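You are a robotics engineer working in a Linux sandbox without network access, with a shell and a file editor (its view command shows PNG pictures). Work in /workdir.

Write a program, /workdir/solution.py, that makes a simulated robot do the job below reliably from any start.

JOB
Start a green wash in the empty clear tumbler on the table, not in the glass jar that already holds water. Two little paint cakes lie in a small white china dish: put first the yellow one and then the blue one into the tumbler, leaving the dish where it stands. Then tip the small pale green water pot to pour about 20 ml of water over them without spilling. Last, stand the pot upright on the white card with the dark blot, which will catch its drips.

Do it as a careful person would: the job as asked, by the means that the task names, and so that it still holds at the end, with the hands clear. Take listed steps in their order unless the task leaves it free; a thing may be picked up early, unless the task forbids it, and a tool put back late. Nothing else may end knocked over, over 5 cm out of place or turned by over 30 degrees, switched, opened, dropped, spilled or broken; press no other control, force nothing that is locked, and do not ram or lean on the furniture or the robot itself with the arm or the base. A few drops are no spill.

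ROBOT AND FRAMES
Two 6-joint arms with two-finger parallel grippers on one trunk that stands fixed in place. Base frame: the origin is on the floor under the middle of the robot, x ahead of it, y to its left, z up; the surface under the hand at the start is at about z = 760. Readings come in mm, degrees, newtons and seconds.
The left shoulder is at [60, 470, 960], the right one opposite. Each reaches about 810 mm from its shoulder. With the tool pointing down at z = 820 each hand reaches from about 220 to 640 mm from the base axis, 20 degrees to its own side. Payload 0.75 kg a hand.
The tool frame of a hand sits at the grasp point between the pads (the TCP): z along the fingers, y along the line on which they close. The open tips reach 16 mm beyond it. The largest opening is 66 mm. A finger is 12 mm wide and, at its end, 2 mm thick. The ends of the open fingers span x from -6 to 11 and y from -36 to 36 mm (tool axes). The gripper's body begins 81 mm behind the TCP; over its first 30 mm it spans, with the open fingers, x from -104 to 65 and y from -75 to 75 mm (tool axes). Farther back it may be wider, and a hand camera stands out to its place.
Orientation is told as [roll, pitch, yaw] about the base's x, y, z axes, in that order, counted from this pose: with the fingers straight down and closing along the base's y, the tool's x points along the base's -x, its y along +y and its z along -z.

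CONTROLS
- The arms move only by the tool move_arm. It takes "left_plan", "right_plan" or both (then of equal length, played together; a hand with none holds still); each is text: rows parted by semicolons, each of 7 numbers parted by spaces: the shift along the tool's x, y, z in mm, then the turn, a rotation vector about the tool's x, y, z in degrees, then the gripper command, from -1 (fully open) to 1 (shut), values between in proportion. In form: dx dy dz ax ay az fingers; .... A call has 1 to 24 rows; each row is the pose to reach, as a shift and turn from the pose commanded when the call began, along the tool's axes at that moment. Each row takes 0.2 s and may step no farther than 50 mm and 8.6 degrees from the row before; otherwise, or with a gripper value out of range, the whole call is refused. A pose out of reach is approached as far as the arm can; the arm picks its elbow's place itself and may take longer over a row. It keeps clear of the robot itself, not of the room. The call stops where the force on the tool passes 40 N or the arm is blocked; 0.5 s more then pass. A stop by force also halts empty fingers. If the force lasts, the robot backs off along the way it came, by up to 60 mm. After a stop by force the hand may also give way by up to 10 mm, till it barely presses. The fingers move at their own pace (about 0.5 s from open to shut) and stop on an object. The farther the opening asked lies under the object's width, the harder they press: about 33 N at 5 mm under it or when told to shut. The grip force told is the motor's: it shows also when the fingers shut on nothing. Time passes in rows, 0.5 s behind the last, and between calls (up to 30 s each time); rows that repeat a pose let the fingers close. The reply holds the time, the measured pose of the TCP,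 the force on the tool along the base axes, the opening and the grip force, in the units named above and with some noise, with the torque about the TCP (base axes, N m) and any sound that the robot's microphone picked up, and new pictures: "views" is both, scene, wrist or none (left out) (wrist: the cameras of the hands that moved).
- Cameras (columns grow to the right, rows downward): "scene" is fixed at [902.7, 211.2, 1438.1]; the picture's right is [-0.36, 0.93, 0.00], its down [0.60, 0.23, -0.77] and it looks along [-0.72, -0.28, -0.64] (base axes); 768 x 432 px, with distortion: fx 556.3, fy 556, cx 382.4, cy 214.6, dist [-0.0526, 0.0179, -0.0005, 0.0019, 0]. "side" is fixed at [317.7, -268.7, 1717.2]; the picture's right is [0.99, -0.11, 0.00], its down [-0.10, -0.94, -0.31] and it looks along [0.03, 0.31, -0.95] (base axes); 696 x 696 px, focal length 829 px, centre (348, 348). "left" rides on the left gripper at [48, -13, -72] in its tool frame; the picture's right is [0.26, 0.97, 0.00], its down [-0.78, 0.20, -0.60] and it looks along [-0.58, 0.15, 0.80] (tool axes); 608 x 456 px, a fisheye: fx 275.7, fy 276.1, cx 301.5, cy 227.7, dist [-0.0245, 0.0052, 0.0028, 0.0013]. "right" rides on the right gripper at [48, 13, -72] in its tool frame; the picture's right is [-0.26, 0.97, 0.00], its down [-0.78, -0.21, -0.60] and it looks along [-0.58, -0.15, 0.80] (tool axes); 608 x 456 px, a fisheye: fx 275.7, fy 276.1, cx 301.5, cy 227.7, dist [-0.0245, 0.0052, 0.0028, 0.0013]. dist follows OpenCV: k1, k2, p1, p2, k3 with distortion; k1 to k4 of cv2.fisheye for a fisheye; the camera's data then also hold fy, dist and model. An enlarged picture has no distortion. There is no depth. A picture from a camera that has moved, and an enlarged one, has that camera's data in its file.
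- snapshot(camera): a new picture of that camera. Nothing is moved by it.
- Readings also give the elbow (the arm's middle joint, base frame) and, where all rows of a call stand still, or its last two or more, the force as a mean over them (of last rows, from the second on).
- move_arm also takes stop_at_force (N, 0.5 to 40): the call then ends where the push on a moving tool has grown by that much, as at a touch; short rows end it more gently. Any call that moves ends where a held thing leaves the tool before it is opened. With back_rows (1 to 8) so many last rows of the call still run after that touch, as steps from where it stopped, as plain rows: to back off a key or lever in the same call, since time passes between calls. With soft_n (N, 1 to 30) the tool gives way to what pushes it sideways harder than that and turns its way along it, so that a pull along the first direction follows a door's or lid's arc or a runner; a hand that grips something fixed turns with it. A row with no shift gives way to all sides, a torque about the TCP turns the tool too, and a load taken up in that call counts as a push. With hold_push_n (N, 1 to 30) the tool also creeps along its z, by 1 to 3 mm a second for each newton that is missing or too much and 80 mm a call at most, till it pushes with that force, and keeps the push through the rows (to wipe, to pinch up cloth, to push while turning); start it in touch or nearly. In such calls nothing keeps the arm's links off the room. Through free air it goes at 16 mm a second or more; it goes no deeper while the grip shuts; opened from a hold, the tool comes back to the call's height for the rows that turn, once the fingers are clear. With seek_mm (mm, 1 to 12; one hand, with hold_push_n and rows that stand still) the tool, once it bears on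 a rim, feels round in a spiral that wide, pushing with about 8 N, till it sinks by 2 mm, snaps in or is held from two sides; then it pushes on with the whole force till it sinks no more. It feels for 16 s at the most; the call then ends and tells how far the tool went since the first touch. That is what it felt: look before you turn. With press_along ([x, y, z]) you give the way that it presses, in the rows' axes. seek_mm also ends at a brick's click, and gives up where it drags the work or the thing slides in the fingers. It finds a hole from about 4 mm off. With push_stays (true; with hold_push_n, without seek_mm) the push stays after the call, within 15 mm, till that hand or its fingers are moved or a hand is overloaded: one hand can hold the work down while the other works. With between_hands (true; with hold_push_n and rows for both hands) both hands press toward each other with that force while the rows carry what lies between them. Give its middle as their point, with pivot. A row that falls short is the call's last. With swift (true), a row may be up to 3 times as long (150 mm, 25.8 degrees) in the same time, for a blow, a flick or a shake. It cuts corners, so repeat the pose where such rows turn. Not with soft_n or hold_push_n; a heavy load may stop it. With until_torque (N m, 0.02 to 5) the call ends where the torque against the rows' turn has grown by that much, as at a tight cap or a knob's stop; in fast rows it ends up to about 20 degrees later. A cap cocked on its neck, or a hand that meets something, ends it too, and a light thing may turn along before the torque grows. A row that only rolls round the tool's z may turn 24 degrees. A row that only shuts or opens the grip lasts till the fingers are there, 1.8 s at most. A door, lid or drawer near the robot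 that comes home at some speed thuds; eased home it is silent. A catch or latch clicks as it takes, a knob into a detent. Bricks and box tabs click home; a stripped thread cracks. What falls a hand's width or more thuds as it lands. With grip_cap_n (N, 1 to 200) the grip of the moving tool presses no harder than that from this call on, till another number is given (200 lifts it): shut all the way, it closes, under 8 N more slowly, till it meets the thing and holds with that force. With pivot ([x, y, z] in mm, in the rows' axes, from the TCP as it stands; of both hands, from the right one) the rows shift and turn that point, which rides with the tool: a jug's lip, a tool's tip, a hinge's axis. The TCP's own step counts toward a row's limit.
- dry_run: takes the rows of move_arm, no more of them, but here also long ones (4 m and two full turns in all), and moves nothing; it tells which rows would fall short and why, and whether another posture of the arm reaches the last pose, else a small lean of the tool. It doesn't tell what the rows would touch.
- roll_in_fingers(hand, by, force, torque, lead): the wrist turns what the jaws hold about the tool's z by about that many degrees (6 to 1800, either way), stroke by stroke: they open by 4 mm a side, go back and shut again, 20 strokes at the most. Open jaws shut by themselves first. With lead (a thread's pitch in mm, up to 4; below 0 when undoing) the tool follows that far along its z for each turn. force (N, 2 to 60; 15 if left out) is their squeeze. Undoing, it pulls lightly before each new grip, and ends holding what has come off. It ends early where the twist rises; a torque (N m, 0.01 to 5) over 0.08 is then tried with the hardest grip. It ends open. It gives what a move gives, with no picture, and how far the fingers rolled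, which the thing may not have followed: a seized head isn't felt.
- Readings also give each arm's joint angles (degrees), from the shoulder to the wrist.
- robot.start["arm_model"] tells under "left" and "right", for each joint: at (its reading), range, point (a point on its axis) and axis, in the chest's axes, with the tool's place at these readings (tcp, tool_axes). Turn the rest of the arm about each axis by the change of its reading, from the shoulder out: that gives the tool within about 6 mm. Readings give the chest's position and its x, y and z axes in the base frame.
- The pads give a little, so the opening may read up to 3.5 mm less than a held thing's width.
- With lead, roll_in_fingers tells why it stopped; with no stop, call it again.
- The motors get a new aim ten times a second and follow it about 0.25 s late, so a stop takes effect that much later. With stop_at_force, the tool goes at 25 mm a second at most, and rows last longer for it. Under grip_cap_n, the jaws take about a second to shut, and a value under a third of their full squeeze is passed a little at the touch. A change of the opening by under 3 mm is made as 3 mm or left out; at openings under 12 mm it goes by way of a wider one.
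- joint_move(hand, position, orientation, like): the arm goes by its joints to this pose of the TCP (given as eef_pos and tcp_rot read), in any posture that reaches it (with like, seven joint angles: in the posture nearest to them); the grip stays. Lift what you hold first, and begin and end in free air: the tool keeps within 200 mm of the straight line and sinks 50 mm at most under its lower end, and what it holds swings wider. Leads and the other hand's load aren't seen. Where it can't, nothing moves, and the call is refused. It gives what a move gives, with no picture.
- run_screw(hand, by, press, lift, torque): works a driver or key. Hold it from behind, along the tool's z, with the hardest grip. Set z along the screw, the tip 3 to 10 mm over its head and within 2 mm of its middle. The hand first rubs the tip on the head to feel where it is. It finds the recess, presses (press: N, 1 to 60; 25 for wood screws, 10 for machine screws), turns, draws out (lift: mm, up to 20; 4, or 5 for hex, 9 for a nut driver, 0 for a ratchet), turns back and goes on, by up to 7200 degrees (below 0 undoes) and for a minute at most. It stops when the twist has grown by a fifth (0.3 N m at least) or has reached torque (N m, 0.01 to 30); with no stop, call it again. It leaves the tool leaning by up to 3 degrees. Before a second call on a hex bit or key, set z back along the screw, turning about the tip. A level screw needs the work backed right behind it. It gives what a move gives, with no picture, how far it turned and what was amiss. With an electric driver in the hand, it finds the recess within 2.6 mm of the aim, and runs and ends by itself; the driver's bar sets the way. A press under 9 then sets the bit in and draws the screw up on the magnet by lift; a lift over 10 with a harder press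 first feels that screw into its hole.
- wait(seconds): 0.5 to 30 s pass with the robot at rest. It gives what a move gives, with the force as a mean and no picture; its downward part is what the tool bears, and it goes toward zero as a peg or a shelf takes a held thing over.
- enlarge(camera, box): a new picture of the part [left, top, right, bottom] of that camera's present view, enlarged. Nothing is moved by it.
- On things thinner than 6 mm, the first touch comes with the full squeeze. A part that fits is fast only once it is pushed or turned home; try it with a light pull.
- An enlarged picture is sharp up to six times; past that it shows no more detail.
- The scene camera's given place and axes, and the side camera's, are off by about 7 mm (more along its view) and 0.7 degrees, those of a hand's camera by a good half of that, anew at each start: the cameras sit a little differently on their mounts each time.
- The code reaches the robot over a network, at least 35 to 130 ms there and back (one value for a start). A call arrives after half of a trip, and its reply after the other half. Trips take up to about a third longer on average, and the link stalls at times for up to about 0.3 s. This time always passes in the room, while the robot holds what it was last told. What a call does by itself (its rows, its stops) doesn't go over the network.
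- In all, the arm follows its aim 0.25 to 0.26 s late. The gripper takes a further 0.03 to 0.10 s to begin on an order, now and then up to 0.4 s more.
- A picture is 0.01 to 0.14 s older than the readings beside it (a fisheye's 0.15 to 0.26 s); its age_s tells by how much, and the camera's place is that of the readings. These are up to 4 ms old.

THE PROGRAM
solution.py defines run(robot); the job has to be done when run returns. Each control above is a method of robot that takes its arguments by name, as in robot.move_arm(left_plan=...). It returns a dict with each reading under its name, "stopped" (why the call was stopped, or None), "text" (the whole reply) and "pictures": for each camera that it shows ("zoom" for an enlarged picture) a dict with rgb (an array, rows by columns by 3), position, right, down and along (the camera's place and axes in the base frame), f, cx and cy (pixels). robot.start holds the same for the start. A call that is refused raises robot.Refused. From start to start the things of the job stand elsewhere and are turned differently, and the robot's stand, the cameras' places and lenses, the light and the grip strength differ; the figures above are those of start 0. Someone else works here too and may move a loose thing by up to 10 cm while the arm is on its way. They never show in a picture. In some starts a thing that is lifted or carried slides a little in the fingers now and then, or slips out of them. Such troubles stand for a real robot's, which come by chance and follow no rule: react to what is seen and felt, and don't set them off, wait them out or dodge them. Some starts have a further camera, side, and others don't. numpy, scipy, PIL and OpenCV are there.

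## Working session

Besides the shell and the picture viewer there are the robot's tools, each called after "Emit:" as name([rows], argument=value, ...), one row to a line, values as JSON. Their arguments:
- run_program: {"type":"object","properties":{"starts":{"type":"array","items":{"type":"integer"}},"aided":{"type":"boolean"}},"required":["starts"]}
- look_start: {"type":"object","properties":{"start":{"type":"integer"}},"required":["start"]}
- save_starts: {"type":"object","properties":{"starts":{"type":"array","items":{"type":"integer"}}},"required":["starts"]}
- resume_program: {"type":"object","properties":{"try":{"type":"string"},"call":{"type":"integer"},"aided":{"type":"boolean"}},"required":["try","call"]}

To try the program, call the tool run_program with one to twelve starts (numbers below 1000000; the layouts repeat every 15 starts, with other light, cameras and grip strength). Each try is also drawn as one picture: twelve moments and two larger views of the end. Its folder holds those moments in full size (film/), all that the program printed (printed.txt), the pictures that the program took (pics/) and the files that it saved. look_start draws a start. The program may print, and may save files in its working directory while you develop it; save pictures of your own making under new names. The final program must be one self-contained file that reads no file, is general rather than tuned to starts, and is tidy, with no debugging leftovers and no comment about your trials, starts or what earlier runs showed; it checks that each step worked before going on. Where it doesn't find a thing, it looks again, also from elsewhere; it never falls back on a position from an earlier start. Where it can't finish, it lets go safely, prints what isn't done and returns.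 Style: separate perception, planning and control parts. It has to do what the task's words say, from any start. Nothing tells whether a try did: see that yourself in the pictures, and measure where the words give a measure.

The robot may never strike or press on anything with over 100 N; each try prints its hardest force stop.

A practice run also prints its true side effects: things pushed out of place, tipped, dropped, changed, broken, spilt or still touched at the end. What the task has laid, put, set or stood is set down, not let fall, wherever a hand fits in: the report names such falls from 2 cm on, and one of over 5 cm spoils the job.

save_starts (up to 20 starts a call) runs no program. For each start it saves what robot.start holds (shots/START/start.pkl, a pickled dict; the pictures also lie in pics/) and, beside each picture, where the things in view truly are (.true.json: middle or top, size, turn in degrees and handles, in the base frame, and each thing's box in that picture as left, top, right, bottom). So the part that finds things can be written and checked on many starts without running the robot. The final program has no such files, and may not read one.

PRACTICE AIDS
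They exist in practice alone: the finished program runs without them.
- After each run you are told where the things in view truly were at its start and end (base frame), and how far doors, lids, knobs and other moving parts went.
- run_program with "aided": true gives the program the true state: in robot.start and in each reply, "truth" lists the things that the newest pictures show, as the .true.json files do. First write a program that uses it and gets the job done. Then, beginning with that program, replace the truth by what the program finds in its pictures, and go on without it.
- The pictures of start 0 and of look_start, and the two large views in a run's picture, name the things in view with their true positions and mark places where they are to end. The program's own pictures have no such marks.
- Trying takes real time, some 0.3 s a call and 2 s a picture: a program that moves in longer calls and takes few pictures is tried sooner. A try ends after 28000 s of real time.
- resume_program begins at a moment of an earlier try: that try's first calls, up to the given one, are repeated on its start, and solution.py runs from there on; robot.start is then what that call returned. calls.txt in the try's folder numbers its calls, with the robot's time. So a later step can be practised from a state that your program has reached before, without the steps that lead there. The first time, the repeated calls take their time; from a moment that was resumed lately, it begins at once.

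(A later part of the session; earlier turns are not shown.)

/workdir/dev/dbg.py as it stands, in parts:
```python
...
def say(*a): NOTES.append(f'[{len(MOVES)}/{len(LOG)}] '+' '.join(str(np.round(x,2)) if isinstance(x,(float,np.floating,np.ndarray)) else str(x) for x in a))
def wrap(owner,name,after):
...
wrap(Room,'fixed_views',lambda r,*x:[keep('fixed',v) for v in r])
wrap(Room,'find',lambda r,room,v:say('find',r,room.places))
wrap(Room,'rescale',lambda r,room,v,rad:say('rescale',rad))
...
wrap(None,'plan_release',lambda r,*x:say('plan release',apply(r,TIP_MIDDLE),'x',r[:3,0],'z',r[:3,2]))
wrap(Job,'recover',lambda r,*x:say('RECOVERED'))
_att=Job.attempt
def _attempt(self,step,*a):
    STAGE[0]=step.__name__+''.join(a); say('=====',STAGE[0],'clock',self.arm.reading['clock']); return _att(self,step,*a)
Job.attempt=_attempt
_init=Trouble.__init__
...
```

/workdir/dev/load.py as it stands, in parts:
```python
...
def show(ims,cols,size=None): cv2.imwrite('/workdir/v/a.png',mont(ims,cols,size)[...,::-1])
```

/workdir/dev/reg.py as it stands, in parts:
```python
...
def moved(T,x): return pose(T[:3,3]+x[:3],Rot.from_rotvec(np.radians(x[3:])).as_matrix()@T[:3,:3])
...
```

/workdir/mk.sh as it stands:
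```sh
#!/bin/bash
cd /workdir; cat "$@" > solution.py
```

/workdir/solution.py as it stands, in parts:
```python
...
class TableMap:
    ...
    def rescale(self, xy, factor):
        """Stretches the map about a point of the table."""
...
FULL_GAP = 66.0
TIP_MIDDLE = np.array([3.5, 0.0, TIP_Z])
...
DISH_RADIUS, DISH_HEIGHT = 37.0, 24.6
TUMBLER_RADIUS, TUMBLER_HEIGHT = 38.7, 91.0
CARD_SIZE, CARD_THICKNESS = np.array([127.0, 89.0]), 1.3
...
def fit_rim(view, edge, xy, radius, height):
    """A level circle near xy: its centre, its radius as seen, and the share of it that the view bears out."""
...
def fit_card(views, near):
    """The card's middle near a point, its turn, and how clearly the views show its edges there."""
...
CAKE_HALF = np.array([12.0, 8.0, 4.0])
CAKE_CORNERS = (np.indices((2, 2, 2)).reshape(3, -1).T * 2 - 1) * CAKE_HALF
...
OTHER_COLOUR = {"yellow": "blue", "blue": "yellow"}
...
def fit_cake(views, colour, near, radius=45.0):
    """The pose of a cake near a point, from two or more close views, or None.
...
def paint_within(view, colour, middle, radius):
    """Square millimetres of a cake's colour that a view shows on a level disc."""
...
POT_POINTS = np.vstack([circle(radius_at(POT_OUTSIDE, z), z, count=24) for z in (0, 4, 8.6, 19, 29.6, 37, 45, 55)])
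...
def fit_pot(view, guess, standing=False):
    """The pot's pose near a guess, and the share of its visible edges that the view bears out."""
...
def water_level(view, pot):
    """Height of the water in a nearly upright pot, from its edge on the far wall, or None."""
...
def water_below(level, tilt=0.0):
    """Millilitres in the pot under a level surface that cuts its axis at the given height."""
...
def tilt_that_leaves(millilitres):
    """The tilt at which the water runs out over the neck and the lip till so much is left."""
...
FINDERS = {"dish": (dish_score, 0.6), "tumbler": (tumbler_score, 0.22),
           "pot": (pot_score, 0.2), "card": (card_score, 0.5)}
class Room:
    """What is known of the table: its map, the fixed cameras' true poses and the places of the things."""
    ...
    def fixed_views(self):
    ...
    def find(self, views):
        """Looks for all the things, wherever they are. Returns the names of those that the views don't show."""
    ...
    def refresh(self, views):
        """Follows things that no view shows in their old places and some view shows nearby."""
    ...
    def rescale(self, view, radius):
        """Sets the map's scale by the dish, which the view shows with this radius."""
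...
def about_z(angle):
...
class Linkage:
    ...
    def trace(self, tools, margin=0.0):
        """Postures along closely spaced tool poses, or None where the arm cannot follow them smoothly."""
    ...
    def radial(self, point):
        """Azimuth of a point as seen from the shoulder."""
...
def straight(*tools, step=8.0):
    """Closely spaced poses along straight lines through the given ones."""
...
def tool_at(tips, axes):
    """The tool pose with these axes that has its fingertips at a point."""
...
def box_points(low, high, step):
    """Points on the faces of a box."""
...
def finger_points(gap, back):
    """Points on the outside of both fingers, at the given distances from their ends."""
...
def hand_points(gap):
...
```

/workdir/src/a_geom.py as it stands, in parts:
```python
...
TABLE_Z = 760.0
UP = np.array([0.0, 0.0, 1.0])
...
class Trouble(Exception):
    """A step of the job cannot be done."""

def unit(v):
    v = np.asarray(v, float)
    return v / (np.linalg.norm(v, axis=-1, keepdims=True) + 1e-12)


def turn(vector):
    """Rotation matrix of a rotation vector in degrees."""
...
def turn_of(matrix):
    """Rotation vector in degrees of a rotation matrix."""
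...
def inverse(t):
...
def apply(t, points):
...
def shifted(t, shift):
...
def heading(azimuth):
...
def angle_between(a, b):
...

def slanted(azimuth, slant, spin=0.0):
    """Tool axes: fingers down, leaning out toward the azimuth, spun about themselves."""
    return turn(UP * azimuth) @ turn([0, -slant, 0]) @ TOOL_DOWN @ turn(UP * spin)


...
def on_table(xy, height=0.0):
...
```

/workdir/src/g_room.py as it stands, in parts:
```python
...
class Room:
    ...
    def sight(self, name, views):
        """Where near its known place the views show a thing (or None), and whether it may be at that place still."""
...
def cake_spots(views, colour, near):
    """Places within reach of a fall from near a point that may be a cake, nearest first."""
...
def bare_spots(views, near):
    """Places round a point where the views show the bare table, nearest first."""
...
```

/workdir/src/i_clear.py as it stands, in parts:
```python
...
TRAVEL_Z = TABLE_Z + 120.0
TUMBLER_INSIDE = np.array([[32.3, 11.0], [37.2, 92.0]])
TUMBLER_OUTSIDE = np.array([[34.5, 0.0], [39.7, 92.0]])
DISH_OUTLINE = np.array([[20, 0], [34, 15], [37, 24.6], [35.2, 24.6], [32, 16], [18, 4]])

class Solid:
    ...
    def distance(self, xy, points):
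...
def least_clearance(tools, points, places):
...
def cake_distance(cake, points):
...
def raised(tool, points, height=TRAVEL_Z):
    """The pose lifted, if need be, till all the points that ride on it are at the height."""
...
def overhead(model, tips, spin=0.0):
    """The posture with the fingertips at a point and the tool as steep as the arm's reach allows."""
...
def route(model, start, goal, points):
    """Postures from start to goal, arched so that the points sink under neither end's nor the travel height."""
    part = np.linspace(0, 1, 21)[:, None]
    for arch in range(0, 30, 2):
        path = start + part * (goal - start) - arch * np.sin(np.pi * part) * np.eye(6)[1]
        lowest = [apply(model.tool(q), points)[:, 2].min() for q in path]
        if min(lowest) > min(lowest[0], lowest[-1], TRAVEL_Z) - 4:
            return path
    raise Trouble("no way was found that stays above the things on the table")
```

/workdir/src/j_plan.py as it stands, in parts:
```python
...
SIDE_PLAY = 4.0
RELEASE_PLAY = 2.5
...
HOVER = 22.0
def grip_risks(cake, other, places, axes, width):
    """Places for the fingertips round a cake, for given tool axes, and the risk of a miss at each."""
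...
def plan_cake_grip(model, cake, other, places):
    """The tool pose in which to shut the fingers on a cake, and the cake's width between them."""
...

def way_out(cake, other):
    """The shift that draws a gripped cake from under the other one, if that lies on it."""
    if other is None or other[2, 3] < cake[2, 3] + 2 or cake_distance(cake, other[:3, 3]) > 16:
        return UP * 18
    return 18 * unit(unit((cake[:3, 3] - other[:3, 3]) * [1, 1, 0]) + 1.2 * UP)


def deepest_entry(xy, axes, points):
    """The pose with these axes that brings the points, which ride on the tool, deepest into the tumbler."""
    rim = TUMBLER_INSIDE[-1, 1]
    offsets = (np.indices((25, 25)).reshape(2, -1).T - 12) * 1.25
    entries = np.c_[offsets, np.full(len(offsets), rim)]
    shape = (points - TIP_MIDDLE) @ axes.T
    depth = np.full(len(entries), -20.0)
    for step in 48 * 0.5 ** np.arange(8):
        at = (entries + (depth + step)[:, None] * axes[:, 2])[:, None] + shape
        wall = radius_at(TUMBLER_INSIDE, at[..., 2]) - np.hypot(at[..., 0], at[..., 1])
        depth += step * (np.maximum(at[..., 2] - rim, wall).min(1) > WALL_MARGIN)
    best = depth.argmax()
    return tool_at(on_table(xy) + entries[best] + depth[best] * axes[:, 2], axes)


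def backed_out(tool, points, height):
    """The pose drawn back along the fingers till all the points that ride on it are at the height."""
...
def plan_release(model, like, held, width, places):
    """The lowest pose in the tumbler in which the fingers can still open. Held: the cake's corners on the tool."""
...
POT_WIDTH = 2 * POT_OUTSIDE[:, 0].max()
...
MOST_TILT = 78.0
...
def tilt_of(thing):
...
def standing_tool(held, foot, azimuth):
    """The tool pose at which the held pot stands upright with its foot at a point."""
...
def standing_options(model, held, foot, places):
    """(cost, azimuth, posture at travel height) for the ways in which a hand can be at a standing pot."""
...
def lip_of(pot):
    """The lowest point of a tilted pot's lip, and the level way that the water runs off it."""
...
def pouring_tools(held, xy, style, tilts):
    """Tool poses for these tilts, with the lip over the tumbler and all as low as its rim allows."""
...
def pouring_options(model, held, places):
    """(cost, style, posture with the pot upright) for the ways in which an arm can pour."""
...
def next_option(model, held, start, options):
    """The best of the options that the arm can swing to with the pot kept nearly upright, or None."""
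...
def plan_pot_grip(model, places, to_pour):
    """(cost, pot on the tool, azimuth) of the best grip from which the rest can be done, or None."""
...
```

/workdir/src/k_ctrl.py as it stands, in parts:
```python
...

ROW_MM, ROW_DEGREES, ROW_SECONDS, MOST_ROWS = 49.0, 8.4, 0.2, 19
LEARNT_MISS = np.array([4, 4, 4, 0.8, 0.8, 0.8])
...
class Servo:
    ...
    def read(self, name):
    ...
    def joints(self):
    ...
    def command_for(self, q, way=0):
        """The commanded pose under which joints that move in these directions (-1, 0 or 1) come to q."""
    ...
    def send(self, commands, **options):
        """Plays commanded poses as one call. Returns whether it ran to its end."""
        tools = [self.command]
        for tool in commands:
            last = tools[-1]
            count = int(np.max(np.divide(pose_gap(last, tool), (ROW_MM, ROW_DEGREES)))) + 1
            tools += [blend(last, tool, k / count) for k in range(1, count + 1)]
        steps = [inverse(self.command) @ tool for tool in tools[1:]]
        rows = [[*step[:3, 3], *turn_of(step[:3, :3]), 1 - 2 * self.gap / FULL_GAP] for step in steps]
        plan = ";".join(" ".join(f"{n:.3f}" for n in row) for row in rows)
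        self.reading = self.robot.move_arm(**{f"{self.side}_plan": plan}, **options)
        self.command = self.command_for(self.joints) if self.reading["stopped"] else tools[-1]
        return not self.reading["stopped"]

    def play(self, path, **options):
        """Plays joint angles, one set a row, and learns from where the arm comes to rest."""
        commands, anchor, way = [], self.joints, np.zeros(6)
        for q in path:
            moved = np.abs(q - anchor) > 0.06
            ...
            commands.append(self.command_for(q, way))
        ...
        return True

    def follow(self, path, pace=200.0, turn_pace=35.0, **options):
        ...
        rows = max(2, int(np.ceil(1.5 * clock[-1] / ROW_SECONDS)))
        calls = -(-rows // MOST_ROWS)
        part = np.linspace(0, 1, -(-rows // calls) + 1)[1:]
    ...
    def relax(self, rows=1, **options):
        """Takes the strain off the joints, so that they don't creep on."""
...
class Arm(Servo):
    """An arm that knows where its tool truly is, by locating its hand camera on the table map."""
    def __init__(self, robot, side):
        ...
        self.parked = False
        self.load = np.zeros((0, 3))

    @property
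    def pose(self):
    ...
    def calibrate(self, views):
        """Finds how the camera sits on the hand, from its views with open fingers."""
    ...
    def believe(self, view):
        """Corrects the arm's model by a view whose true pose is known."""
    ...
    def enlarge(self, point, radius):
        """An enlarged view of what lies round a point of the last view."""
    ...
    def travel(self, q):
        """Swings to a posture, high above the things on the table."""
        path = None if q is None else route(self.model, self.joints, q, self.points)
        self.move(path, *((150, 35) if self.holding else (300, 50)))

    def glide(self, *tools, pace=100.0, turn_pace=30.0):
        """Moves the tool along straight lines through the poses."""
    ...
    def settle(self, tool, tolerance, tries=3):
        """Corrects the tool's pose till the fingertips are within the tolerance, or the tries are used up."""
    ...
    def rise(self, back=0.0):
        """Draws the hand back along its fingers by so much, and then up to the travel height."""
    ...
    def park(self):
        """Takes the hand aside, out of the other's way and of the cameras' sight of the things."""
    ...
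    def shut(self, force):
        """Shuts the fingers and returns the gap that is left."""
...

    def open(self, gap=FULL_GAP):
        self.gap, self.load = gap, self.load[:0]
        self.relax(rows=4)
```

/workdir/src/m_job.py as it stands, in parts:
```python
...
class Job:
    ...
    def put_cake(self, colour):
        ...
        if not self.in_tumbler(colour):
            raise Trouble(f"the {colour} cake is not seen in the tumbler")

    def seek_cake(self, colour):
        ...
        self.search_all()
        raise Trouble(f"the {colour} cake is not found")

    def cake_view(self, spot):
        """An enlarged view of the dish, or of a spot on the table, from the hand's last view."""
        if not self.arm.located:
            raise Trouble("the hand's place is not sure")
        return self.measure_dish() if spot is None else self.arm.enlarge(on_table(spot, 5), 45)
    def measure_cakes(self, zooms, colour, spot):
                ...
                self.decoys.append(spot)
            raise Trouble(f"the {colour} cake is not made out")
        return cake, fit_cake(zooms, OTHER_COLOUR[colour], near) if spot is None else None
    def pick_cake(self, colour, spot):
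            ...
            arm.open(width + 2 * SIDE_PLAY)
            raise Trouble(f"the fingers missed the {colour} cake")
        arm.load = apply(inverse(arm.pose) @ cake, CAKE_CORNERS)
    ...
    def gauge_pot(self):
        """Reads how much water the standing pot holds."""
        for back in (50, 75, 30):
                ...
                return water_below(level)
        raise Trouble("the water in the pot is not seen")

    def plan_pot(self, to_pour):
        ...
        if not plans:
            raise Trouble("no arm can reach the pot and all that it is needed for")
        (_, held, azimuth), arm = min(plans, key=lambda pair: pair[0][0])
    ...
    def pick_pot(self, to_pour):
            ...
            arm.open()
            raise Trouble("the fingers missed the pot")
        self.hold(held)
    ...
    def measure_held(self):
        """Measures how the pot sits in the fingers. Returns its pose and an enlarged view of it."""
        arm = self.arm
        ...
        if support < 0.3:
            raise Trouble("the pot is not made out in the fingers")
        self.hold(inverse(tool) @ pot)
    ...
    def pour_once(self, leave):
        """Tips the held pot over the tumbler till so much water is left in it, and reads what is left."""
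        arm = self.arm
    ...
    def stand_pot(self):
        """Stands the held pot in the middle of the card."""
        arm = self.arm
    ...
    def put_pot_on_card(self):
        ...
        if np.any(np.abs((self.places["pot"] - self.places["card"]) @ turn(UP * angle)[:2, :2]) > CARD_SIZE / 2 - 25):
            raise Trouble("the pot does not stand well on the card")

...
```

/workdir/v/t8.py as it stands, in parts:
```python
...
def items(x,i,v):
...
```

View /workdir/v/a.png

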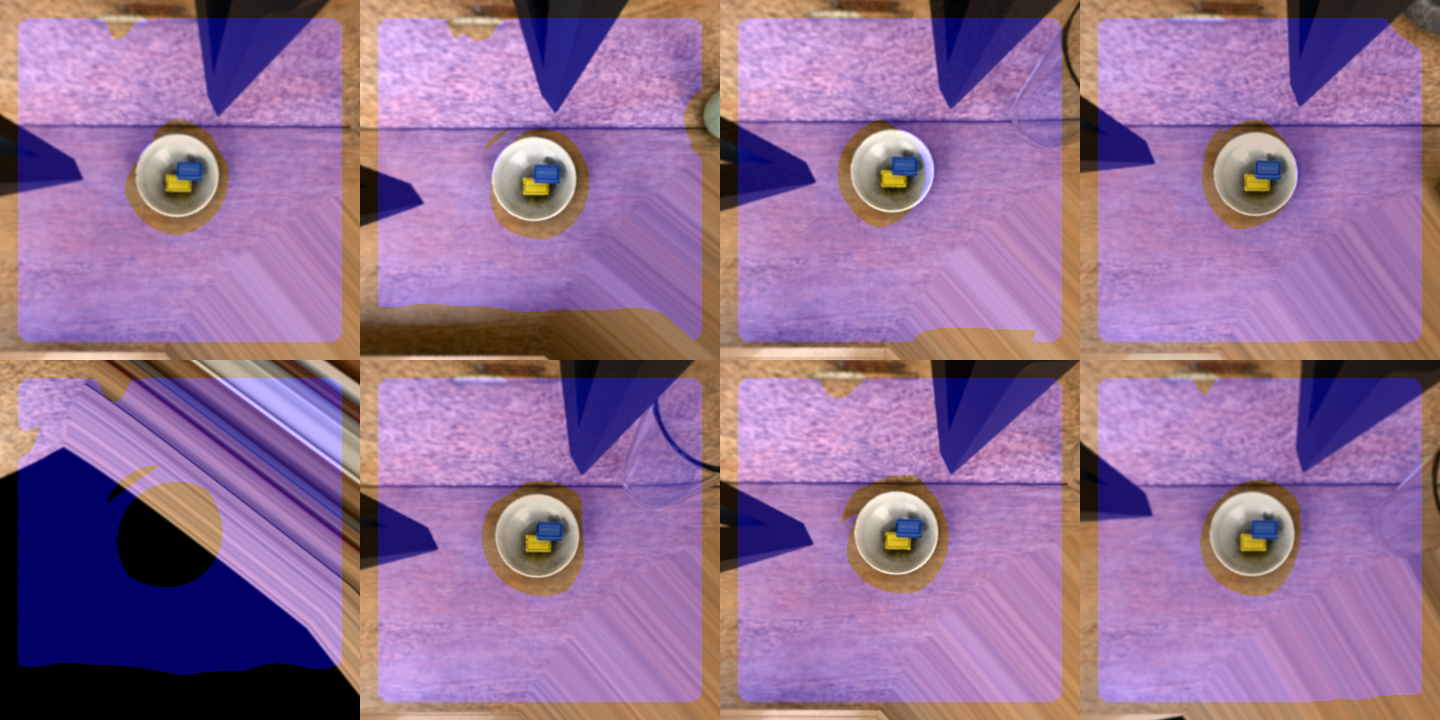

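```bash
cd /workdir; rm src/m_job.py; python3 - <<'E'
def sub(f,a,b):
    s=open(f).read(); assert s.count(a)==1,(f,a,s.count(a)); open(f,'w').write(s.replace(a,b))
sub('src/a_geom.py','''def unit(v):''','''class Unseen(Trouble):
    """A thing is not made out where it was looked for."""

    def __init__(self, name):
        super().__init__(f"the {name} is not made out")
        self.name = name


def unit(v):''')
sub('src/a_geom.py','''def slanted(azimuth''','''def swing_to(a, b):
    """The least rotation that turns one direction into another."""
    return turn(unit(np.cross(a, b)) * angle_between(a, b))


def slanted(azimuth''')
j='src/j_plan.py'
s=open(j).read()
i=s.index('def way_out'); k=s.index('def deepest_entry')
s=s[:i]+'''def lies_on(upper, lower):
    """Whether one cake rests on the other."""
    surface = apply(upper, box_points(-CAKE_HALF, CAKE_HALF, 2))
    return upper[2, 3] > lower[2, 3] + 3 and cake_distance(lower, surface).min() < 3


def cake_in_hand(tool, cake):
    """A gripped cake on the tool, squared up by the pads: its pose, with z as it was upward, and its corners."""
    held = inverse(tool) @ cake
    across = held[:3, np.abs(held[1, :3]).argmax()]
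    held = pose(held[:3, 3] * [1, 0, 1], swing_to(across, [0, np.sign(across[1]), 0]) @ held[:3, :3])
    upward = np.abs(cake[2, :3]).argmax()
    return pose(held[:3, 3], swing_to(UP, held[:3, upward] * np.sign(cake[2, upward]))), apply(held, CAKE_CORNERS)


'''+s[k:]
open(j,'w').write(s)
open('src/i_clear.py','a').write('')
sub('src/i_clear.py','''    raise Trouble("no way was found that stays above the things on the table")
''','''    raise Trouble("no way was found that stays above the things on the table")


def plan_set_down(model, tool, held, load, spots, places):
    """Tool poses that carry a held thing, as low as may be, to rest level on the first spot with room for it."""
    points = np.vstack([hand_points(np.ptp(load[:, 1]) + 24), load])
    level = swing_to(tool[:3, :3] @ held[:3, 2], UP) @ tool[:3, :3]
    for xy in spots:
        axes = about_z(model.radial(xy) - model.radial(tool[:3, 3])) @ level
        at = load @ axes.T
        size = np.linalg.norm(at[:, :2] - at[:, :2].mean(0), axis=1).max()
        if any(np.linalg.norm(xy - place) < FOOTPRINTS[name] + size + 22 for name, place in places.items()):
            continue
        rest = pose(on_table(xy) - [*at[:, :2].mean(0), at[:, 2].min()], axes)
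        for height in (TABLE_Z + DISH_HEIGHT + 14, TRAVEL_Z):
            way = [raised(tool, points, height), raised(rest, points, height), rest]
            if (model.trace(straight(*way), margin=3) is not None
                    and least_clearance(straight(*way[:2], shifted(rest, UP * 14)), points, places) > 10):
                return way
    raise Trouble("there is no free place within reach")
''')
sub('src/i_clear.py','''DISH_OUTLINE =''','''FOOTPRINTS = {"dish": 37.0, "tumbler": 65.0, "pot": 35.0, "card": 78.0}
DISH_OUTLINE =''')
k='src/k_ctrl.py'
sub(k,'''        self.load = np.zeros((0, 3))

''','''        self.held, self.load = None, np.zeros((0, 3))

''')
sub(k,'''        self.gap, self.load = gap, self.load[:0]
''','''        self.gap, self.held, self.load = gap, None, self.load[:0]
''')
sub(k,'''    def open(self, gap''','''    def lower(self, rest):
        """Lowers what the hand holds gently, to a little under the pose in which it rests."""
        self.glide(shifted(rest, UP * 6), pace=60)
        self.settle(shifted(rest, UP * 6), 1.5)
        self.glide(shifted(rest, -UP * 2), pace=15)

    def open(self, gap''')
E
cat > src/m_bench.py <<'E'
# ======================================================================================
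# The job: looking, and what all steps share
# ======================================================================================

ATTEMPTS = 8
LOOKOUTS = np.array([[330.0, 285.0, 1045.0], [400.0, 155.0, 945.0]])
FURTHER_LOOKOUTS = np.array([[300.0, 30.0, 980.0], [470.0, 60.0, 1000.0], [470.0, 300.0, 1020.0]])


class Bench:
    """The two arms, of which one works at a time, and what they know of the table."""

    def __init__(self, robot):
        self.robot = robot
        self.arms = [Arm(robot, side) for side in ("left", "right")]
        self.arm = self.arms[0]
        self.room = None
        self.in_hand = None
        self.last_known = {}

    @property
    def places(self):
        return self.room.places

    def use(self, arm):
        if arm is not self.arm:
            self.arm.park()
        self.arm = arm
        return arm

    def use_nearest(self, *points):
        return self.use(min(self.arms, key=lambda arm: max(arm.linkage.distance(point) for point in points)))

    def attempt(self, step):
        """Runs a step, and again from what is then seen for as long as it runs into trouble."""
        unseen = []
        for left in reversed(range(ATTEMPTS)):
            try:
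                if left < ATTEMPTS - 1:
                    self.recover()
                if len(unseen) > 1:
                    names, unseen = set(unseen), []
                    self.search(names)
                return step()
            except Trouble as trouble:
                if not left:
                    raise
                if isinstance(trouble, Unseen):
                    unseen.append(trouble.name)
                print(f"Trying again: {trouble}.")

    def recover(self):
        """Brings the working hand back to the travel height, open if it holds nothing."""
        arm = self.arm
        arm.relax(rows=2)
        if self.in_hand and not arm.holding:
            self.let_go(arm.read("finger_gap"))
        arm.rise(back=0 if self.in_hand else 20)
        if not self.in_hand:
            arm.open()

    def take(self, name, held, load):
        self.in_hand, self.arm.held, self.arm.load = name, held, load
        self.places.pop(name, None)

    def let_go(self, gap):
        """Opens the fingers, and notes where the thing has left them."""
        xy = (self.arm.pose @ self.arm.held)[:2, 3]
        (self.places if self.in_hand in FINDERS else self.last_known)[self.in_hand] = xy
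        self.in_hand = None
        self.arm.open(gap)

    def check_held(self):
        if not self.arm.holding:
            raise Trouble(f"the {self.in_hand} has slipped from the fingers")

    def set_down(self, views):
        """Sets what the hand holds on the nearest free place that the views show."""
        arm = self.arm
        *way, rest = plan_set_down(arm.model, arm.pose, arm.held, arm.load,
                                   bare_spots(views, arm.pose[:2, 3]), self.places)
        arm.glide(way[0], pace=40)
        self.check_held()
        arm.glide(way[1], pace=70)
        self.check()
        self.check_held()
        arm.lower(rest)
        self.let_go(min(arm.read("finger_gap") + 22, FULL_GAP))
        arm.rise()
        arm.open()

    def withdraw(self):
        """Ends with both hands empty and clear of the things."""
        self.recover()
        if self.in_hand:
            self.set_down(self.look(everywhere=True))
        self.arm.park()

    def survey(self):
        """Maps the table from all cameras and finds the dish, the tumbler, the pot and the card."""
        by_hand = []
        for arm in self.arms:
            self.arm, views = arm, [arm.view]
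            for tips in LOOKOUTS:
                arm.travel(overhead(arm.model, tips * arm.outward))
                views.insert(0, arm.look())
            arm.park()
            arm.calibrate(views)
            by_hand.append(views)
        self.room = Room(self.robot, by_hand)
        for arm, views in zip(self.arms, by_hand):
            arm.table = self.room.table
            arm.believe(views[0])
        missing = self.room.find(self.room.first_views, FINDERS)
        if missing:
            self.search(missing)

    def look_around(self):
        """Views of the whole table, from places of their own."""
        if self.in_hand:
            self.set_down(self.look(everywhere=True))
        views = []
        for arm in self.arms:
            self.use(arm)
            for tips in FURTHER_LOOKOUTS:
                arm.travel(overhead(arm.model, tips * arm.outward))
                views.append(arm.look())
        self.arm.park()
        return views + self.room.fixed_views()

    def search(self, names):
        missing = self.room.find(self.look_around(), names)
        if missing:
            raise Trouble(f"the {' and the '.join(missing)} could not be found")

    def look(self, everywhere=False):
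        """Looks with the working hand, or with the fixed cameras too, and notes what has been moved."""
        views = [self.arm.look()] + (self.room.fixed_views() if everywhere else [])
        self.room.refresh(views)
        return views

    def check(self, everywhere=False):
        """Looks, and calls for a new plan if a thing has been moved, from or to near the hand."""
        before = dict(self.places)
        views = self.look(everywhere)
        for name, xy in self.places.items():
            if np.any(xy != before[name]) and np.linalg.norm([xy, before[name]] - self.arm.pose[:2, 3], axis=1).min() < 220:
                raise Trouble(f"the {name} has been moved")
        return views

    def hover(self, xy, back):
        """Goes to the travel height, with the fingertips so far short of a place."""
        model = self.arm.model
        self.arm.travel(overhead(model, on_table(xy, TRAVEL_Z - TABLE_Z) - back * heading(model.radial(xy))))

    def measure(self, name, fit):
        """Fits a thing in the hand's last view, from its known place or else from where that view shows it.

        The fit takes a place and gives the thing's measured place and what else it has found, or None.
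        """
        found = fit(self.places[name])
        if found is None:
            xy, _ = self.room.sight(name, [self.arm.view])
            found = None if xy is None else fit(xy)
        if found is None:
            raise Unseen(name)
        self.places[name] = found[0]
        return found[1:]

    def measure_tumbler(self):
        def fit(near):
            xy, _, support = fit_rim(self.arm.view, dark_line, near, TUMBLER_RADIUS, TUMBLER_HEIGHT)
            return (xy,) if support > 0.45 else None

        self.measure("tumbler", fit)


E
cat > src/n_cakes.py <<'E'
# ======================================================================================
# The job: the cakes
# ======================================================================================

CAKE_GRIP = 15.0


class Cakes:
    """Puts the cakes into the tumbler."""

    def __init__(self, bench):
        self.bench = bench
        self.decoys = []

    def put_in(self, colour):
        """Takes a cake from wherever it lies and lets it into the tumbler. One that lies on it is set aside first."""
        bench, name = self.bench, f"{colour} cake"
        if bench.in_hand is None:
            spot = self.seek(colour)
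            if spot is not None and np.linalg.norm(spot - bench.places["tumbler"]) < TUMBLER_OUTSIDE[-1, 0]:
                if self.in_tumbler(colour):
                    return
            views = self.pick(colour, spot)
        else:
            views = bench.look(everywhere=True)
        if bench.in_hand != name:
            bench.set_down(views)
            self.pick(colour, self.seek(colour))
        if bench.in_hand != name:
            raise Trouble(f"the {name} is still covered")
        self.release()
        if not self.in_tumbler(colour):
            raise Trouble(f"the {name} is not seen in the tumbler")

    def seek(self, colour):
        """The likeliest place of a cake that has been in the fingers; None for one that lies in the dish."""
        bench = self.bench
        near = bench.last_known.get(f"{colour} cake")
        if near is None:
            return None
        for back in (45, 130, -40, None):
            if back is None:
                views = bench.look_around()
            else:
                bench.hover(near, back)
                views = bench.look(everywhere=True)
            for spot in cake_spots(views, colour, near):
                if all(np.linalg.norm(spot - decoy) > 20 for decoy in self.decoys):
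                    return spot if np.linalg.norm(spot - bench.places["dish"]) > DISH_RADIUS else None
        self.decoys = []
        raise Trouble(f"the {colour} cake is not found")

    def measure_dish(self):
        """Measures the dish in the hand's last view and returns an enlarged view of it."""
        bench = self.bench

        def fit(near):
            zoom = bench.arm.enlarge(on_table(near, 12), 52)
            xy, radius, support = fit_rim(zoom, white_edge, near, DISH_RADIUS, DISH_HEIGHT)
            return (xy, zoom, radius, support) if support > 0.45 else None

        zoom, radius, support = bench.measure("dish", fit)
        if not bench.room.scaled and support > 0.7:
            bench.room.rescale(zoom, radius)
            bench.look()
            return self.measure_dish()
        return zoom

    def close_view(self, spot):
        """An enlarged view of the dish, or of a spot on the table, from the hand's last view."""
        if not self.bench.arm.located:
            raise Trouble("the hand's place is not sure")
        return self.measure_dish() if spot is None else self.bench.arm.enlarge(on_table(spot, 5), 45)

    def measure(self, zooms, colour, spot):
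        """The poses of a cake and of the other one, if that lies by it."""
        near = on_table(self.bench.places["dish"], 12) if spot is None else on_table(spot, 5)
        cake = fit_cake(zooms, colour, near)
        if cake is None or cake[2, 3] < TABLE_Z + 1:
            self.bench.last_known.setdefault(f"{colour} cake", near[:2])
            if spot is not None:
                self.decoys.append(spot)
            raise Trouble(f"the {colour} cake is not made out")
        return cake, fit_cake(zooms, OTHER_COLOUR[colour], near)

    def pick(self, colour, spot):
        """Takes hold of a cake, or of the other if that lies on it. Returns views of the table round it."""
        bench = self.bench
        arm = bench.use_nearest(bench.places["dish"] if spot is None else spot, bench.places["tumbler"])
        zooms = []
        for back, look in ((55, bench.look), (-15, bench.check)):
            bench.hover(bench.places["dish"] if spot is None else spot, back)
            views = look(everywhere=bool(zooms))
            zooms.append(self.close_view(spot))
        cake, other = self.measure(zooms, colour, spot)
        if other is not None and lies_on(other, cake):
            colour, cake, other = OTHER_COLOUR[colour], other, cake
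        grip, width = plan_cake_grip(arm.model, cake, other, bench.places)
        arm.gap = width + 24
        arm.travel(arm.model.joints(raised(grip, arm.points), margin=-4))
        bench.check()
        arm.glide(grip @ pose(-UP * HOVER))
        bench.check()
        cake, other = self.measure(zooms + [self.close_view(spot)], colour, spot)
        self.grip(colour, cake, other, grip[:3, :3], width)
        return views

    def grip(self, colour, cake, other, axes, width):
        bench, arm = self.bench, self.bench.arm
        tips, risks = grip_risks(cake, other, bench.places, axes, width)
        grip = tool_at(tips[risks.argmin()], axes)
        arm.gap = width + 2 * SIDE_PLAY
        arm.glide(grip @ pose(-UP * 9), pace=50)
        arm.settle(grip @ pose(-UP * 9), 1.2)
        arm.glide(grip, pace=30)
        arm.settle(grip, 1.0, tries=1)
        if not width - 4.5 < arm.shut(CAKE_GRIP) < width + 2:
            arm.open(width + 2 * SIDE_PLAY)
            raise Trouble(f"the fingers missed the {colour} cake")
        bench.take(f"{colour} cake", *cake_in_hand(arm.pose, cake))
        arm.glide(shifted(arm.pose, UP * 15), pace=25)
        bench.check_held()

    def release(self):
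        """Reaches into the tumbler as deep as the fingers go and opens them there."""
        bench, arm = self.bench, self.bench.arm
        width = np.ptp(arm.load[:, 1])
        lowest = np.vstack([finger_points(width, [0, 20]), arm.load])
        arm.rise()
        bench.check_held()
        for height in (TRAVEL_Z, TABLE_Z + TUMBLER_HEIGHT + 9):
            planned = bench.places["tumbler"]
            inside = plan_release(arm.model, arm.joints, arm.load, width, bench.places)
            hover = backed_out(inside, lowest, height)
            if height == TRAVEL_Z:
                arm.travel(arm.model.joints(hover, margin=-4))
            else:
                arm.glide(hover, pace=60)
            bench.check_held()
            bench.check(everywhere=height == TRAVEL_Z)
            bench.measure_tumbler()
        shift = np.r_[bench.places["tumbler"] - planned, 0]
        inside = shifted(inside, shift)
        arm.glide(inside @ pose(-UP * 14), pace=50)
        arm.settle(inside @ pose(-UP * 14), 1.5)
        arm.glide(inside, pace=30)
        bench.let_go(width + 2 * RELEASE_PLAY)
        arm.glide(shifted(hover, shift), pace=60)
        arm.rise()
        arm.open()

    def in_tumbler(self, colour):
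        bench = self.bench
        for back in (0, 60):
            bench.hover(bench.places["tumbler"], back)
            bench.look()
            bench.measure_tumbler()
            floor = on_table(bench.places["tumbler"], TUMBLER_INSIDE[0, 1] + 6)
            if paint_within(bench.arm.enlarge(floor, 50), colour, floor, TUMBLER_INSIDE[0, 0] - 4) > 60:
                return True
        return False


E
cat > src/o_pot.py <<'E'
# ======================================================================================
# The job: the pot
# ======================================================================================

DOSE, DOSE_SLACK = 20.0, 1.5
POT_GRIP = 200.0


class Pot:
    """Pours from the pot and stands it on the card."""

    def __init__(self, bench):
        self.bench = bench
        self.water_at_first = self.water = None

    @property
    def poured(self):
        return self.water_at_first - self.water

    def measure_standing(self):
        """Measures the standing pot in the hand's last view. Returns its pose and an enlarged view of it."""
        def fit(near):
            zoom = self.bench.arm.enlarge(on_table(near, 35), 45)
            pot, support = fit_pot(zoom, pose(on_table(near)), standing=True)
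            return (pot[:2, 3], pot, zoom) if support > 0.4 else None

        return self.bench.measure("pot", fit)

    def measure_held(self):
        """Measures how the pot sits in the fingers. Returns its pose and an enlarged view of it."""
        bench, arm = self.bench, self.bench.arm
        bench.check_held()
        tool = arm.view.pose @ inverse(arm.mount)
        zoom = arm.enlarge(apply(tool @ arm.held, UP * 50), 32)
        pot, support = fit_pot(zoom, tool @ arm.held)
        if support < 0.3:
            raise Trouble("the pot is not made out in the fingers")
        self.hold(inverse(tool) @ pot)
        return pot, zoom

    def hold(self, held):
        self.bench.take("pot", held, apply(held, POT_POINTS))

    def gauge(self):
        """Reads how much water the standing pot holds."""
        bench = self.bench
        for back in (50, 75, 30):
            bench.hover(bench.places["pot"], back)
            bench.look(everywhere=back == 50)
            pot, zoom = self.measure_standing()
            level = water_level(zoom, pot)
            if level is not None:
                self.water = water_below(level)
                self.water_at_first = self.water_at_first or self.water
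                return
        raise Trouble("the water in the pot is not seen")

    def plan(self, to_pour):
        """Chooses the arm. Returns the pot's pose on its tool and the azimuth from which it takes the pot."""
        bench = self.bench
        plans = [(plan, arm) for arm in bench.arms if (plan := plan_pot_grip(arm.model, bench.places, to_pour))]
        if not plans:
            raise Trouble("no arm can reach the pot and all that it is needed for")
        (_, held, azimuth), arm = min(plans, key=lambda pair: pair[0][0])
        bench.use(arm)
        return held, azimuth

    def pick(self, to_pour):
        bench = self.bench
        self.plan(to_pour)
        if to_pour:
            self.gauge()
        held, azimuth = self.plan(to_pour)
        arm = bench.arm

        def grip(above):
            return standing_tool(held, on_table(bench.places["pot"], above), azimuth)

        arm.travel(arm.model.joints(grip(TRAVEL_Z - TABLE_Z), margin=-4))
        for above in (45, 0):
            bench.check(everywhere=above > 0)
            self.measure_standing()
            arm.glide(grip(above), pace=70)
        arm.settle(grip(0), 1.5)
        if abs(arm.shut(POT_GRIP) - POT_WIDTH + 1.5) > 3.5:
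            arm.open()
            raise Trouble("the fingers missed the pot")
        self.hold(held)
        arm.rise()

    def swing(self, options, goal):
        """Carries the pot, upright, to the best of the options and returns it, or hands it back to the table."""
        bench, arm = self.bench, self.bench.arm
        views = bench.look()
        self.measure_held()
        choice = next_option(arm.model, arm.held, arm.joints, options())
        if choice is None:
            bench.set_down(views + bench.room.fixed_views())
            raise Trouble(f"the {goal} is out of reach with this grip")
        arm.travel(choice[2])
        return choice[1]

    def tip(self, style, end, turn_pace):
        arm = self.bench.arm
        start = tilt_of(arm.pose @ arm.held)
        tilts = np.linspace(start, end, int(abs(end - start) / 4) + 2)[1:]
        arm.glide(*pouring_tools(arm.held, self.bench.places["tumbler"], style, tilts), pace=60, turn_pace=turn_pace)

    def pour_once(self, leave):
        """Tips the held pot over the tumbler till so much water is left in it, and reads what is left."""
        bench, arm = self.bench, self.bench.arm
        style = self.swing(lambda: pouring_options(arm.model, arm.held, bench.places), "tumbler")
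        bench.check(everywhere=True)
        bench.measure_tumbler()
        self.measure_held()
        ready, full = tilt_that_leaves(self.water) - 12, min(tilt_that_leaves(leave), MOST_TILT)
        self.tip(style, ready, 25)
        try:
            bench.check()
            bench.measure_tumbler()
            self.measure_held()
            self.tip(style, full, 10)
            self.water = leave
            bench.robot.wait(seconds=2)
            arm.look()
            self.measure_held()
        finally:
            if arm.holding:
                self.tip(style, 0, 25)
        arm.look()
        pot, zoom = self.measure_held()
        level = water_level(zoom, pot)
        if level is not None:
            self.water = water_below(level, tilt_of(pot))

    def pour(self):
        if self.bench.in_hand is None:
            self.pick(to_pour=True)
        leave = self.water_at_first - DOSE
        for _ in range(3):
            if self.poured < DOSE - DOSE_SLACK:
                self.pour_once(leave)
                leave -= DOSE - self.poured

    def measure_card(self, views):
        xy, angle, support = fit_card(views, self.bench.places["card"])
        if support < 0.5:
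            raise Unseen("card")
        self.bench.places["card"] = xy
        return angle

    def stand(self):
        """Stands the held pot in the middle of the card."""
        bench, arm = self.bench, self.bench.arm

        def middle():
            return on_table(bench.places["card"], CARD_THICKNESS)

        azimuth = self.swing(lambda: standing_options(arm.model, arm.held, middle(), bench.places), "card")
        for height in (25, 0):
            self.measure_card(bench.check(everywhere=True))
            self.measure_held()
            rest = standing_tool(arm.held, middle(), azimuth)
            if height:
                arm.glide(shifted(rest, UP * height), pace=70)
        arm.lower(rest)
        bench.let_go(FULL_GAP)
        arm.rise()

    def put_on_card(self):
        bench = self.bench
        if bench.in_hand is None and self.on_card():
            return
        if bench.in_hand is None:
            self.pick(to_pour=False)
        self.stand()
        if not self.on_card():
            raise Trouble("the pot does not stand well on the card")

    def on_card(self):
        bench = self.bench
        bench.hover(bench.places["pot"], 50)
        views = bench.look(everywhere=True)
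        self.measure_standing()
        angle = self.measure_card(views)
        offset = (bench.places["pot"] - bench.places["card"]) @ about_z(angle)[:2, :2]
        return np.all(np.abs(offset) < CARD_SIZE / 2 - 25)


E
cat > src/p_run.py <<'E'
# ======================================================================================
# The job: all of it
# ======================================================================================

def run(robot):
    bench = Bench(robot)
    cakes, pot = Cakes(bench), Pot(bench)
    steps = {"find the things": bench.survey,
             "put the yellow cake into the tumbler": lambda: cakes.put_in("yellow"),
             "put the blue cake into the tumbler": lambda: cakes.put_in("blue"),
             "pour the water": pot.pour,
             "stand the pot on the card": pot.put_on_card,
             "take the hands away": bench.withdraw}
    for number, step in enumerate(steps.values()):
        try:
            bench.attempt(step)
        except (Trouble, robot.Refused) as trouble:
            print(f"Not done: {'; '.join(list(steps)[number:])} ({trouble}).")
            try:
                bench.attempt(bench.withdraw)
            except (Trouble, robot.Refused) as trouble:
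                print(f"The hand could not be taken away ({trouble}).")
            return
    print(f"Done: both cakes and about {pot.poured:.0f} ml of water are in the tumbler, and the pot is on the card.")
E
python3 - <<'E'
s=open('/workdir/dev/dbg.py').read()
s=s.replace("lambda r,room,v:say('find'","lambda r,room,*v:say('find'").replace("wrap(Job,'recover'","wrap(Bench,'recover'")
s=s.replace('''_att=Job.attempt
def _attempt(self,step,*a):
    STAGE[0]=step.__name__+''.join(a); say('=====',STAGE[0],'clock',self.arm.reading['clock']); return _att(self,step,*a)
Job.attempt=_attempt''','''_att=Bench.attempt
def _attempt(self,step):
    STAGE[0]=step.__name__; say('=====',STAGE[0],'clock',self.arm.reading['clock'],'cpu',time.process_time()); return _att(self,step)
Bench.attempt=_attempt
wrap(None,'plan_set_down',lambda r,*x:say('plan set down',*[apply(t,TIP_MIDDLE) for t in r]))
wrap(None,'cake_spots',lambda r,v,c,n:say('spots',c,r))
wrap(Pot,'tip',lambda r,p,st,e,tp:say('tip',st,'to',e,'got',tilt_of(p.bench.arm.pose@p.bench.arm.held),'lip',lip_of(p.bench.arm.pose@p.bench.arm.held)[0],'clock',p.bench.arm.reading['clock']))
wrap(Pot,'pour_once',lambda r,p,l:say('POURED',p.poured,'left',p.water,'wanted',l))
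_ref=Room.refresh
def _refresh(self,views):
    b=dict(self.places); _ref(self,views)
    for n in b:
        if np.any(b[n]!=self.places[n]): say('MOVED',n,b[n],self.places[n])
Room.refresh=_refresh''')
open('/workdir/dev/dbg.py','w').write(s)
E
./mk.sh src/*.py dev/dbg.py; python3 -c "
exec(open('solution.py').read())"
```

```text
(no output)
```

Emit:
run_program(starts=[0])

```text
start 0: the program ran to its end; ended at 70 s after 26 calls; force stops 0; side effects: none; picture: runs/015_start0/film.png
truly, at the start (base frame, mm): lemon yellow cake middle [420.0, 201.0, 768.0], turned -90.0 degrees; spare rinsing glass middle [483.0, -3.0, 806.0], turned 97.0 degrees; cobalt blue cake middle [430.0, 190.0, 776.0], turned -92.0 degrees; celadon water pot middle [471.0, -132.0, 787.0], turned 164.0 degrees; blotted card middle [375.0, -214.0, 761.0], turned 96.0 degrees; china tinting dish middle [425.0, 200.0, 772.0], turned -90.0 degrees
truly, at the end (base frame, mm): lemon yellow cake middle [420.0, 201.0, 768.0], turned -90.0 degrees; spare rinsing glass middle [483.0, -3.0, 806.0], turned 97.0 degrees; cobalt blue cake middle [430.0, 190.0, 776.0], turned -92.0 degrees; celadon water pot middle [471.0, -132.0, 787.0], turned 164.0 degrees; blotted card middle [375.0, -214.0, 761.0], turned 96.0 degrees; embosser lever middle [617.0, -410.0, 969.0], turned to -0.0 degrees (shut 0.0, open 50.0); china tinting dish middle [425.0, 200.0, 772.0], turned -90.0 degrees; watercolour block middle [582.0, 535.0, 765.0], turned -87.0 degrees
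truly, parts that move: right ribbon tab turns from 0 (shut) to 50 (open) degrees: -1 at the start, -1 to -1 on the way, -1 at the end; embosser lever turns from 0 (shut) to 50 (open) degrees: -0 at the start, -0 to -0 on the way, -0 at the end; embossing die slides from 0 (shut) to 12 (open) mm: 0 at the start, 0 to 0 on the way, 0 at the end
Not done: put the yellow cake into the tumbler; put the blue cake into the tumbler; pour the water; stand the pot on the card; take the hands away (the rows must be a list of 1 to 24 entries).
```

```bash
cd /workdir; cut -c1-200 runs/015_start0/notes.txt; tail -3 runs/015_start0/calls.txt | cut -c1-300
```

```text
[0/0] ===== survey clock 0.0 cpu 0.69
[10/4] find [] {'dish': array([422., 196.]), 'tumbler': array([481.,  -5.]), 'pot': array([ 470., -132.]), 'card': array([ 373., -209.])}
[10/4] ===== <lambda> clock 20.7 cpu 28.64
[12/6] rim white_edge [424.59 197.19] 36.75 0.85
[12/6] rescale 36.75
[13/8] rim white_edge [424.57 197.43] 36.95 0.95
[15/12] rim white_edge [424.71 197.35] 36.98 0.96
[15/12] cake yellow [419.79 198.33 768.34] long [0. 1. 0.] up [-0.02 -0.    1.  ] 0.22
[15/12] cake blue [430.09 187.04 775.9 ] long [ 0.03  1.   -0.01] up [0.17 0.01 0.98] 0.19
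[15/12] plan grip [429.87 190.05 774.08] x [-0.03 -1.    0.  ] z [-0.17  0.01 -0.98] 16.0
[15/12] ===== withdraw clock 58.9 cpu 36.88
[17/12] open 66.0 tips [437.54 189.01 878.41]
[17/12] RECOVERED
23 65.3 s move_arm
24 66.7 s move_arm
25 70.3 s move_arm
```

```bash
cd /workdir; python3 - <<'E'
def sub(f,a,b):
    s=open(f).read(); assert s.count(a)==1,(f,a,s.count(a)); open(f,'w').write(s.replace(a,b))
k='src/k_ctrl.py'
s=open(k).read()
i=s.index('        steps = [inverse(self.command)'); j=s.index('    def play(')
s=s[:i]+'''        for first in range(1, len(tools), MOST_ROWS):
            steps = [inverse(tools[first - 1]) @ tool for tool in tools[first:first + MOST_ROWS]]
            rows = [[*step[:3, 3], *turn_of(step[:3, :3]), 1 - 2 * self.gap / FULL_GAP] for step in steps]
            plan = ";".join(" ".join(f"{n:.3f}" for n in row) for row in rows)
            self.reading = self.robot.move_arm(**{f"{self.side}_plan": plan}, **options)
            if self.reading["stopped"]:
                self.command = self.command_for(self.joints)
                return False
        self.command = tools[-1]
        return True

'''+s[j:]
open(k,'w').write(s)
sub(k,"49.0, 8.4, 0.2, 19","49.0, 8.4, 0.2, 24")
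sub(k,"calls = -(-rows // MOST_ROWS)","calls = -(-rows // (MOST_ROWS - 2))")
sub(k,"((150, 35) if self.holding else (300, 50))","((150, 35) if self.holding else (230, 40))")
sub(k,'"""Plays commanded poses as one call. Returns whether it ran to its end."""','"""Plays commanded poses, a row or more for each. Returns whether they ran to their end."""')
E
./mk.sh src/*.py dev/dbg.py
```

```text
(no output)
```

Emit:
run_program(starts=[0])

```text
start 0: the program ran to its end; ended at 619 s after 339 calls; force stops 0; side effects: dropper jug tipped; spilled 28 ml or g; dropper jug was dropped, not set down; something was spilt; picture: runs/016_start0/film.png
truly, at the start (base frame, mm): lemon yellow cake middle [420.0, 201.0, 768.0], turned -90.0 degrees; spare rinsing glass middle [483.0, -3.0, 806.0], turned 97.0 degrees; cobalt blue cake middle [430.0, 190.0, 776.0], turned -92.0 degrees; celadon water pot middle [471.0, -132.0, 787.0], turned 164.0 degrees; blotted card middle [375.0, -214.0, 761.0], turned 96.0 degrees; china tinting dish middle [425.0, 200.0, 772.0], turned -90.0 degrees
truly, at the end (base frame, mm): lemon yellow cake middle [474.0, 3.0, 784.0], turned 115.0 degrees; spare rinsing glass middle [482.0, -4.0, 806.0], turned 94.0 degrees; cobalt blue cake middle [491.0, -3.0, 776.0], turned -96.0 degrees; celadon water pot middle [436.0, -144.0, 784.0], turned 137.0 degrees; blotted card middle [375.0, -214.0, 761.0], turned 96.0 degrees; embosser lever middle [617.0, -410.0, 969.0], turned to -0.0 degrees (shut 0.0, open 50.0); china tinting dish middle [425.0, 200.0, 772.0], turned -90.0 degrees; watercolour block middle [582.0, 535.0, 765.0], turned -87.0 degrees
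truly, parts that move: right ribbon tab turns from 0 (shut) to 50 (open) degrees: -1 at the start, -1 to -1 on the way, -1 at the end; embosser lever turns from 0 (shut) to 50 (open) degrees: -0 at the start, -0 to -0 on the way, -0 at the end; embossing die slides from 0 (shut) to 12 (open) mm: 0 at the start, 0 to 0 on the way, 0 at the end; left ribbon tab turns from 0 (shut) to 50 (open) degrees: -0 at the start, -0 to -0 on the way, -0 at the end; brass hook turns from 0 (shut) to 80 (open) degrees: -0 at the start, -0 to -0 on the way, -0 at the end
Trying again: the fingers missed the yellow cake.
Trying again: the fingers missed the yellow cake.
Trying again: the fingers missed the yellow cake.
Trying again: the fingers missed the yellow cake.
Trying again: the right arm was stopped: stopped in row 9 (right hand): the held thing left the tool; the commanded pose is now the measured one.
Trying again: the pot is not made out.
Trying again: the pot is not made out.
Trying again: the pot is not made out.
Trying again: the pot is not made out.
Trying again: the pot is not made out.
Trying again: the pot is not made out.
Not done: pour the water; stand the pot on the card; take the hands away (the pot is not made out).
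```

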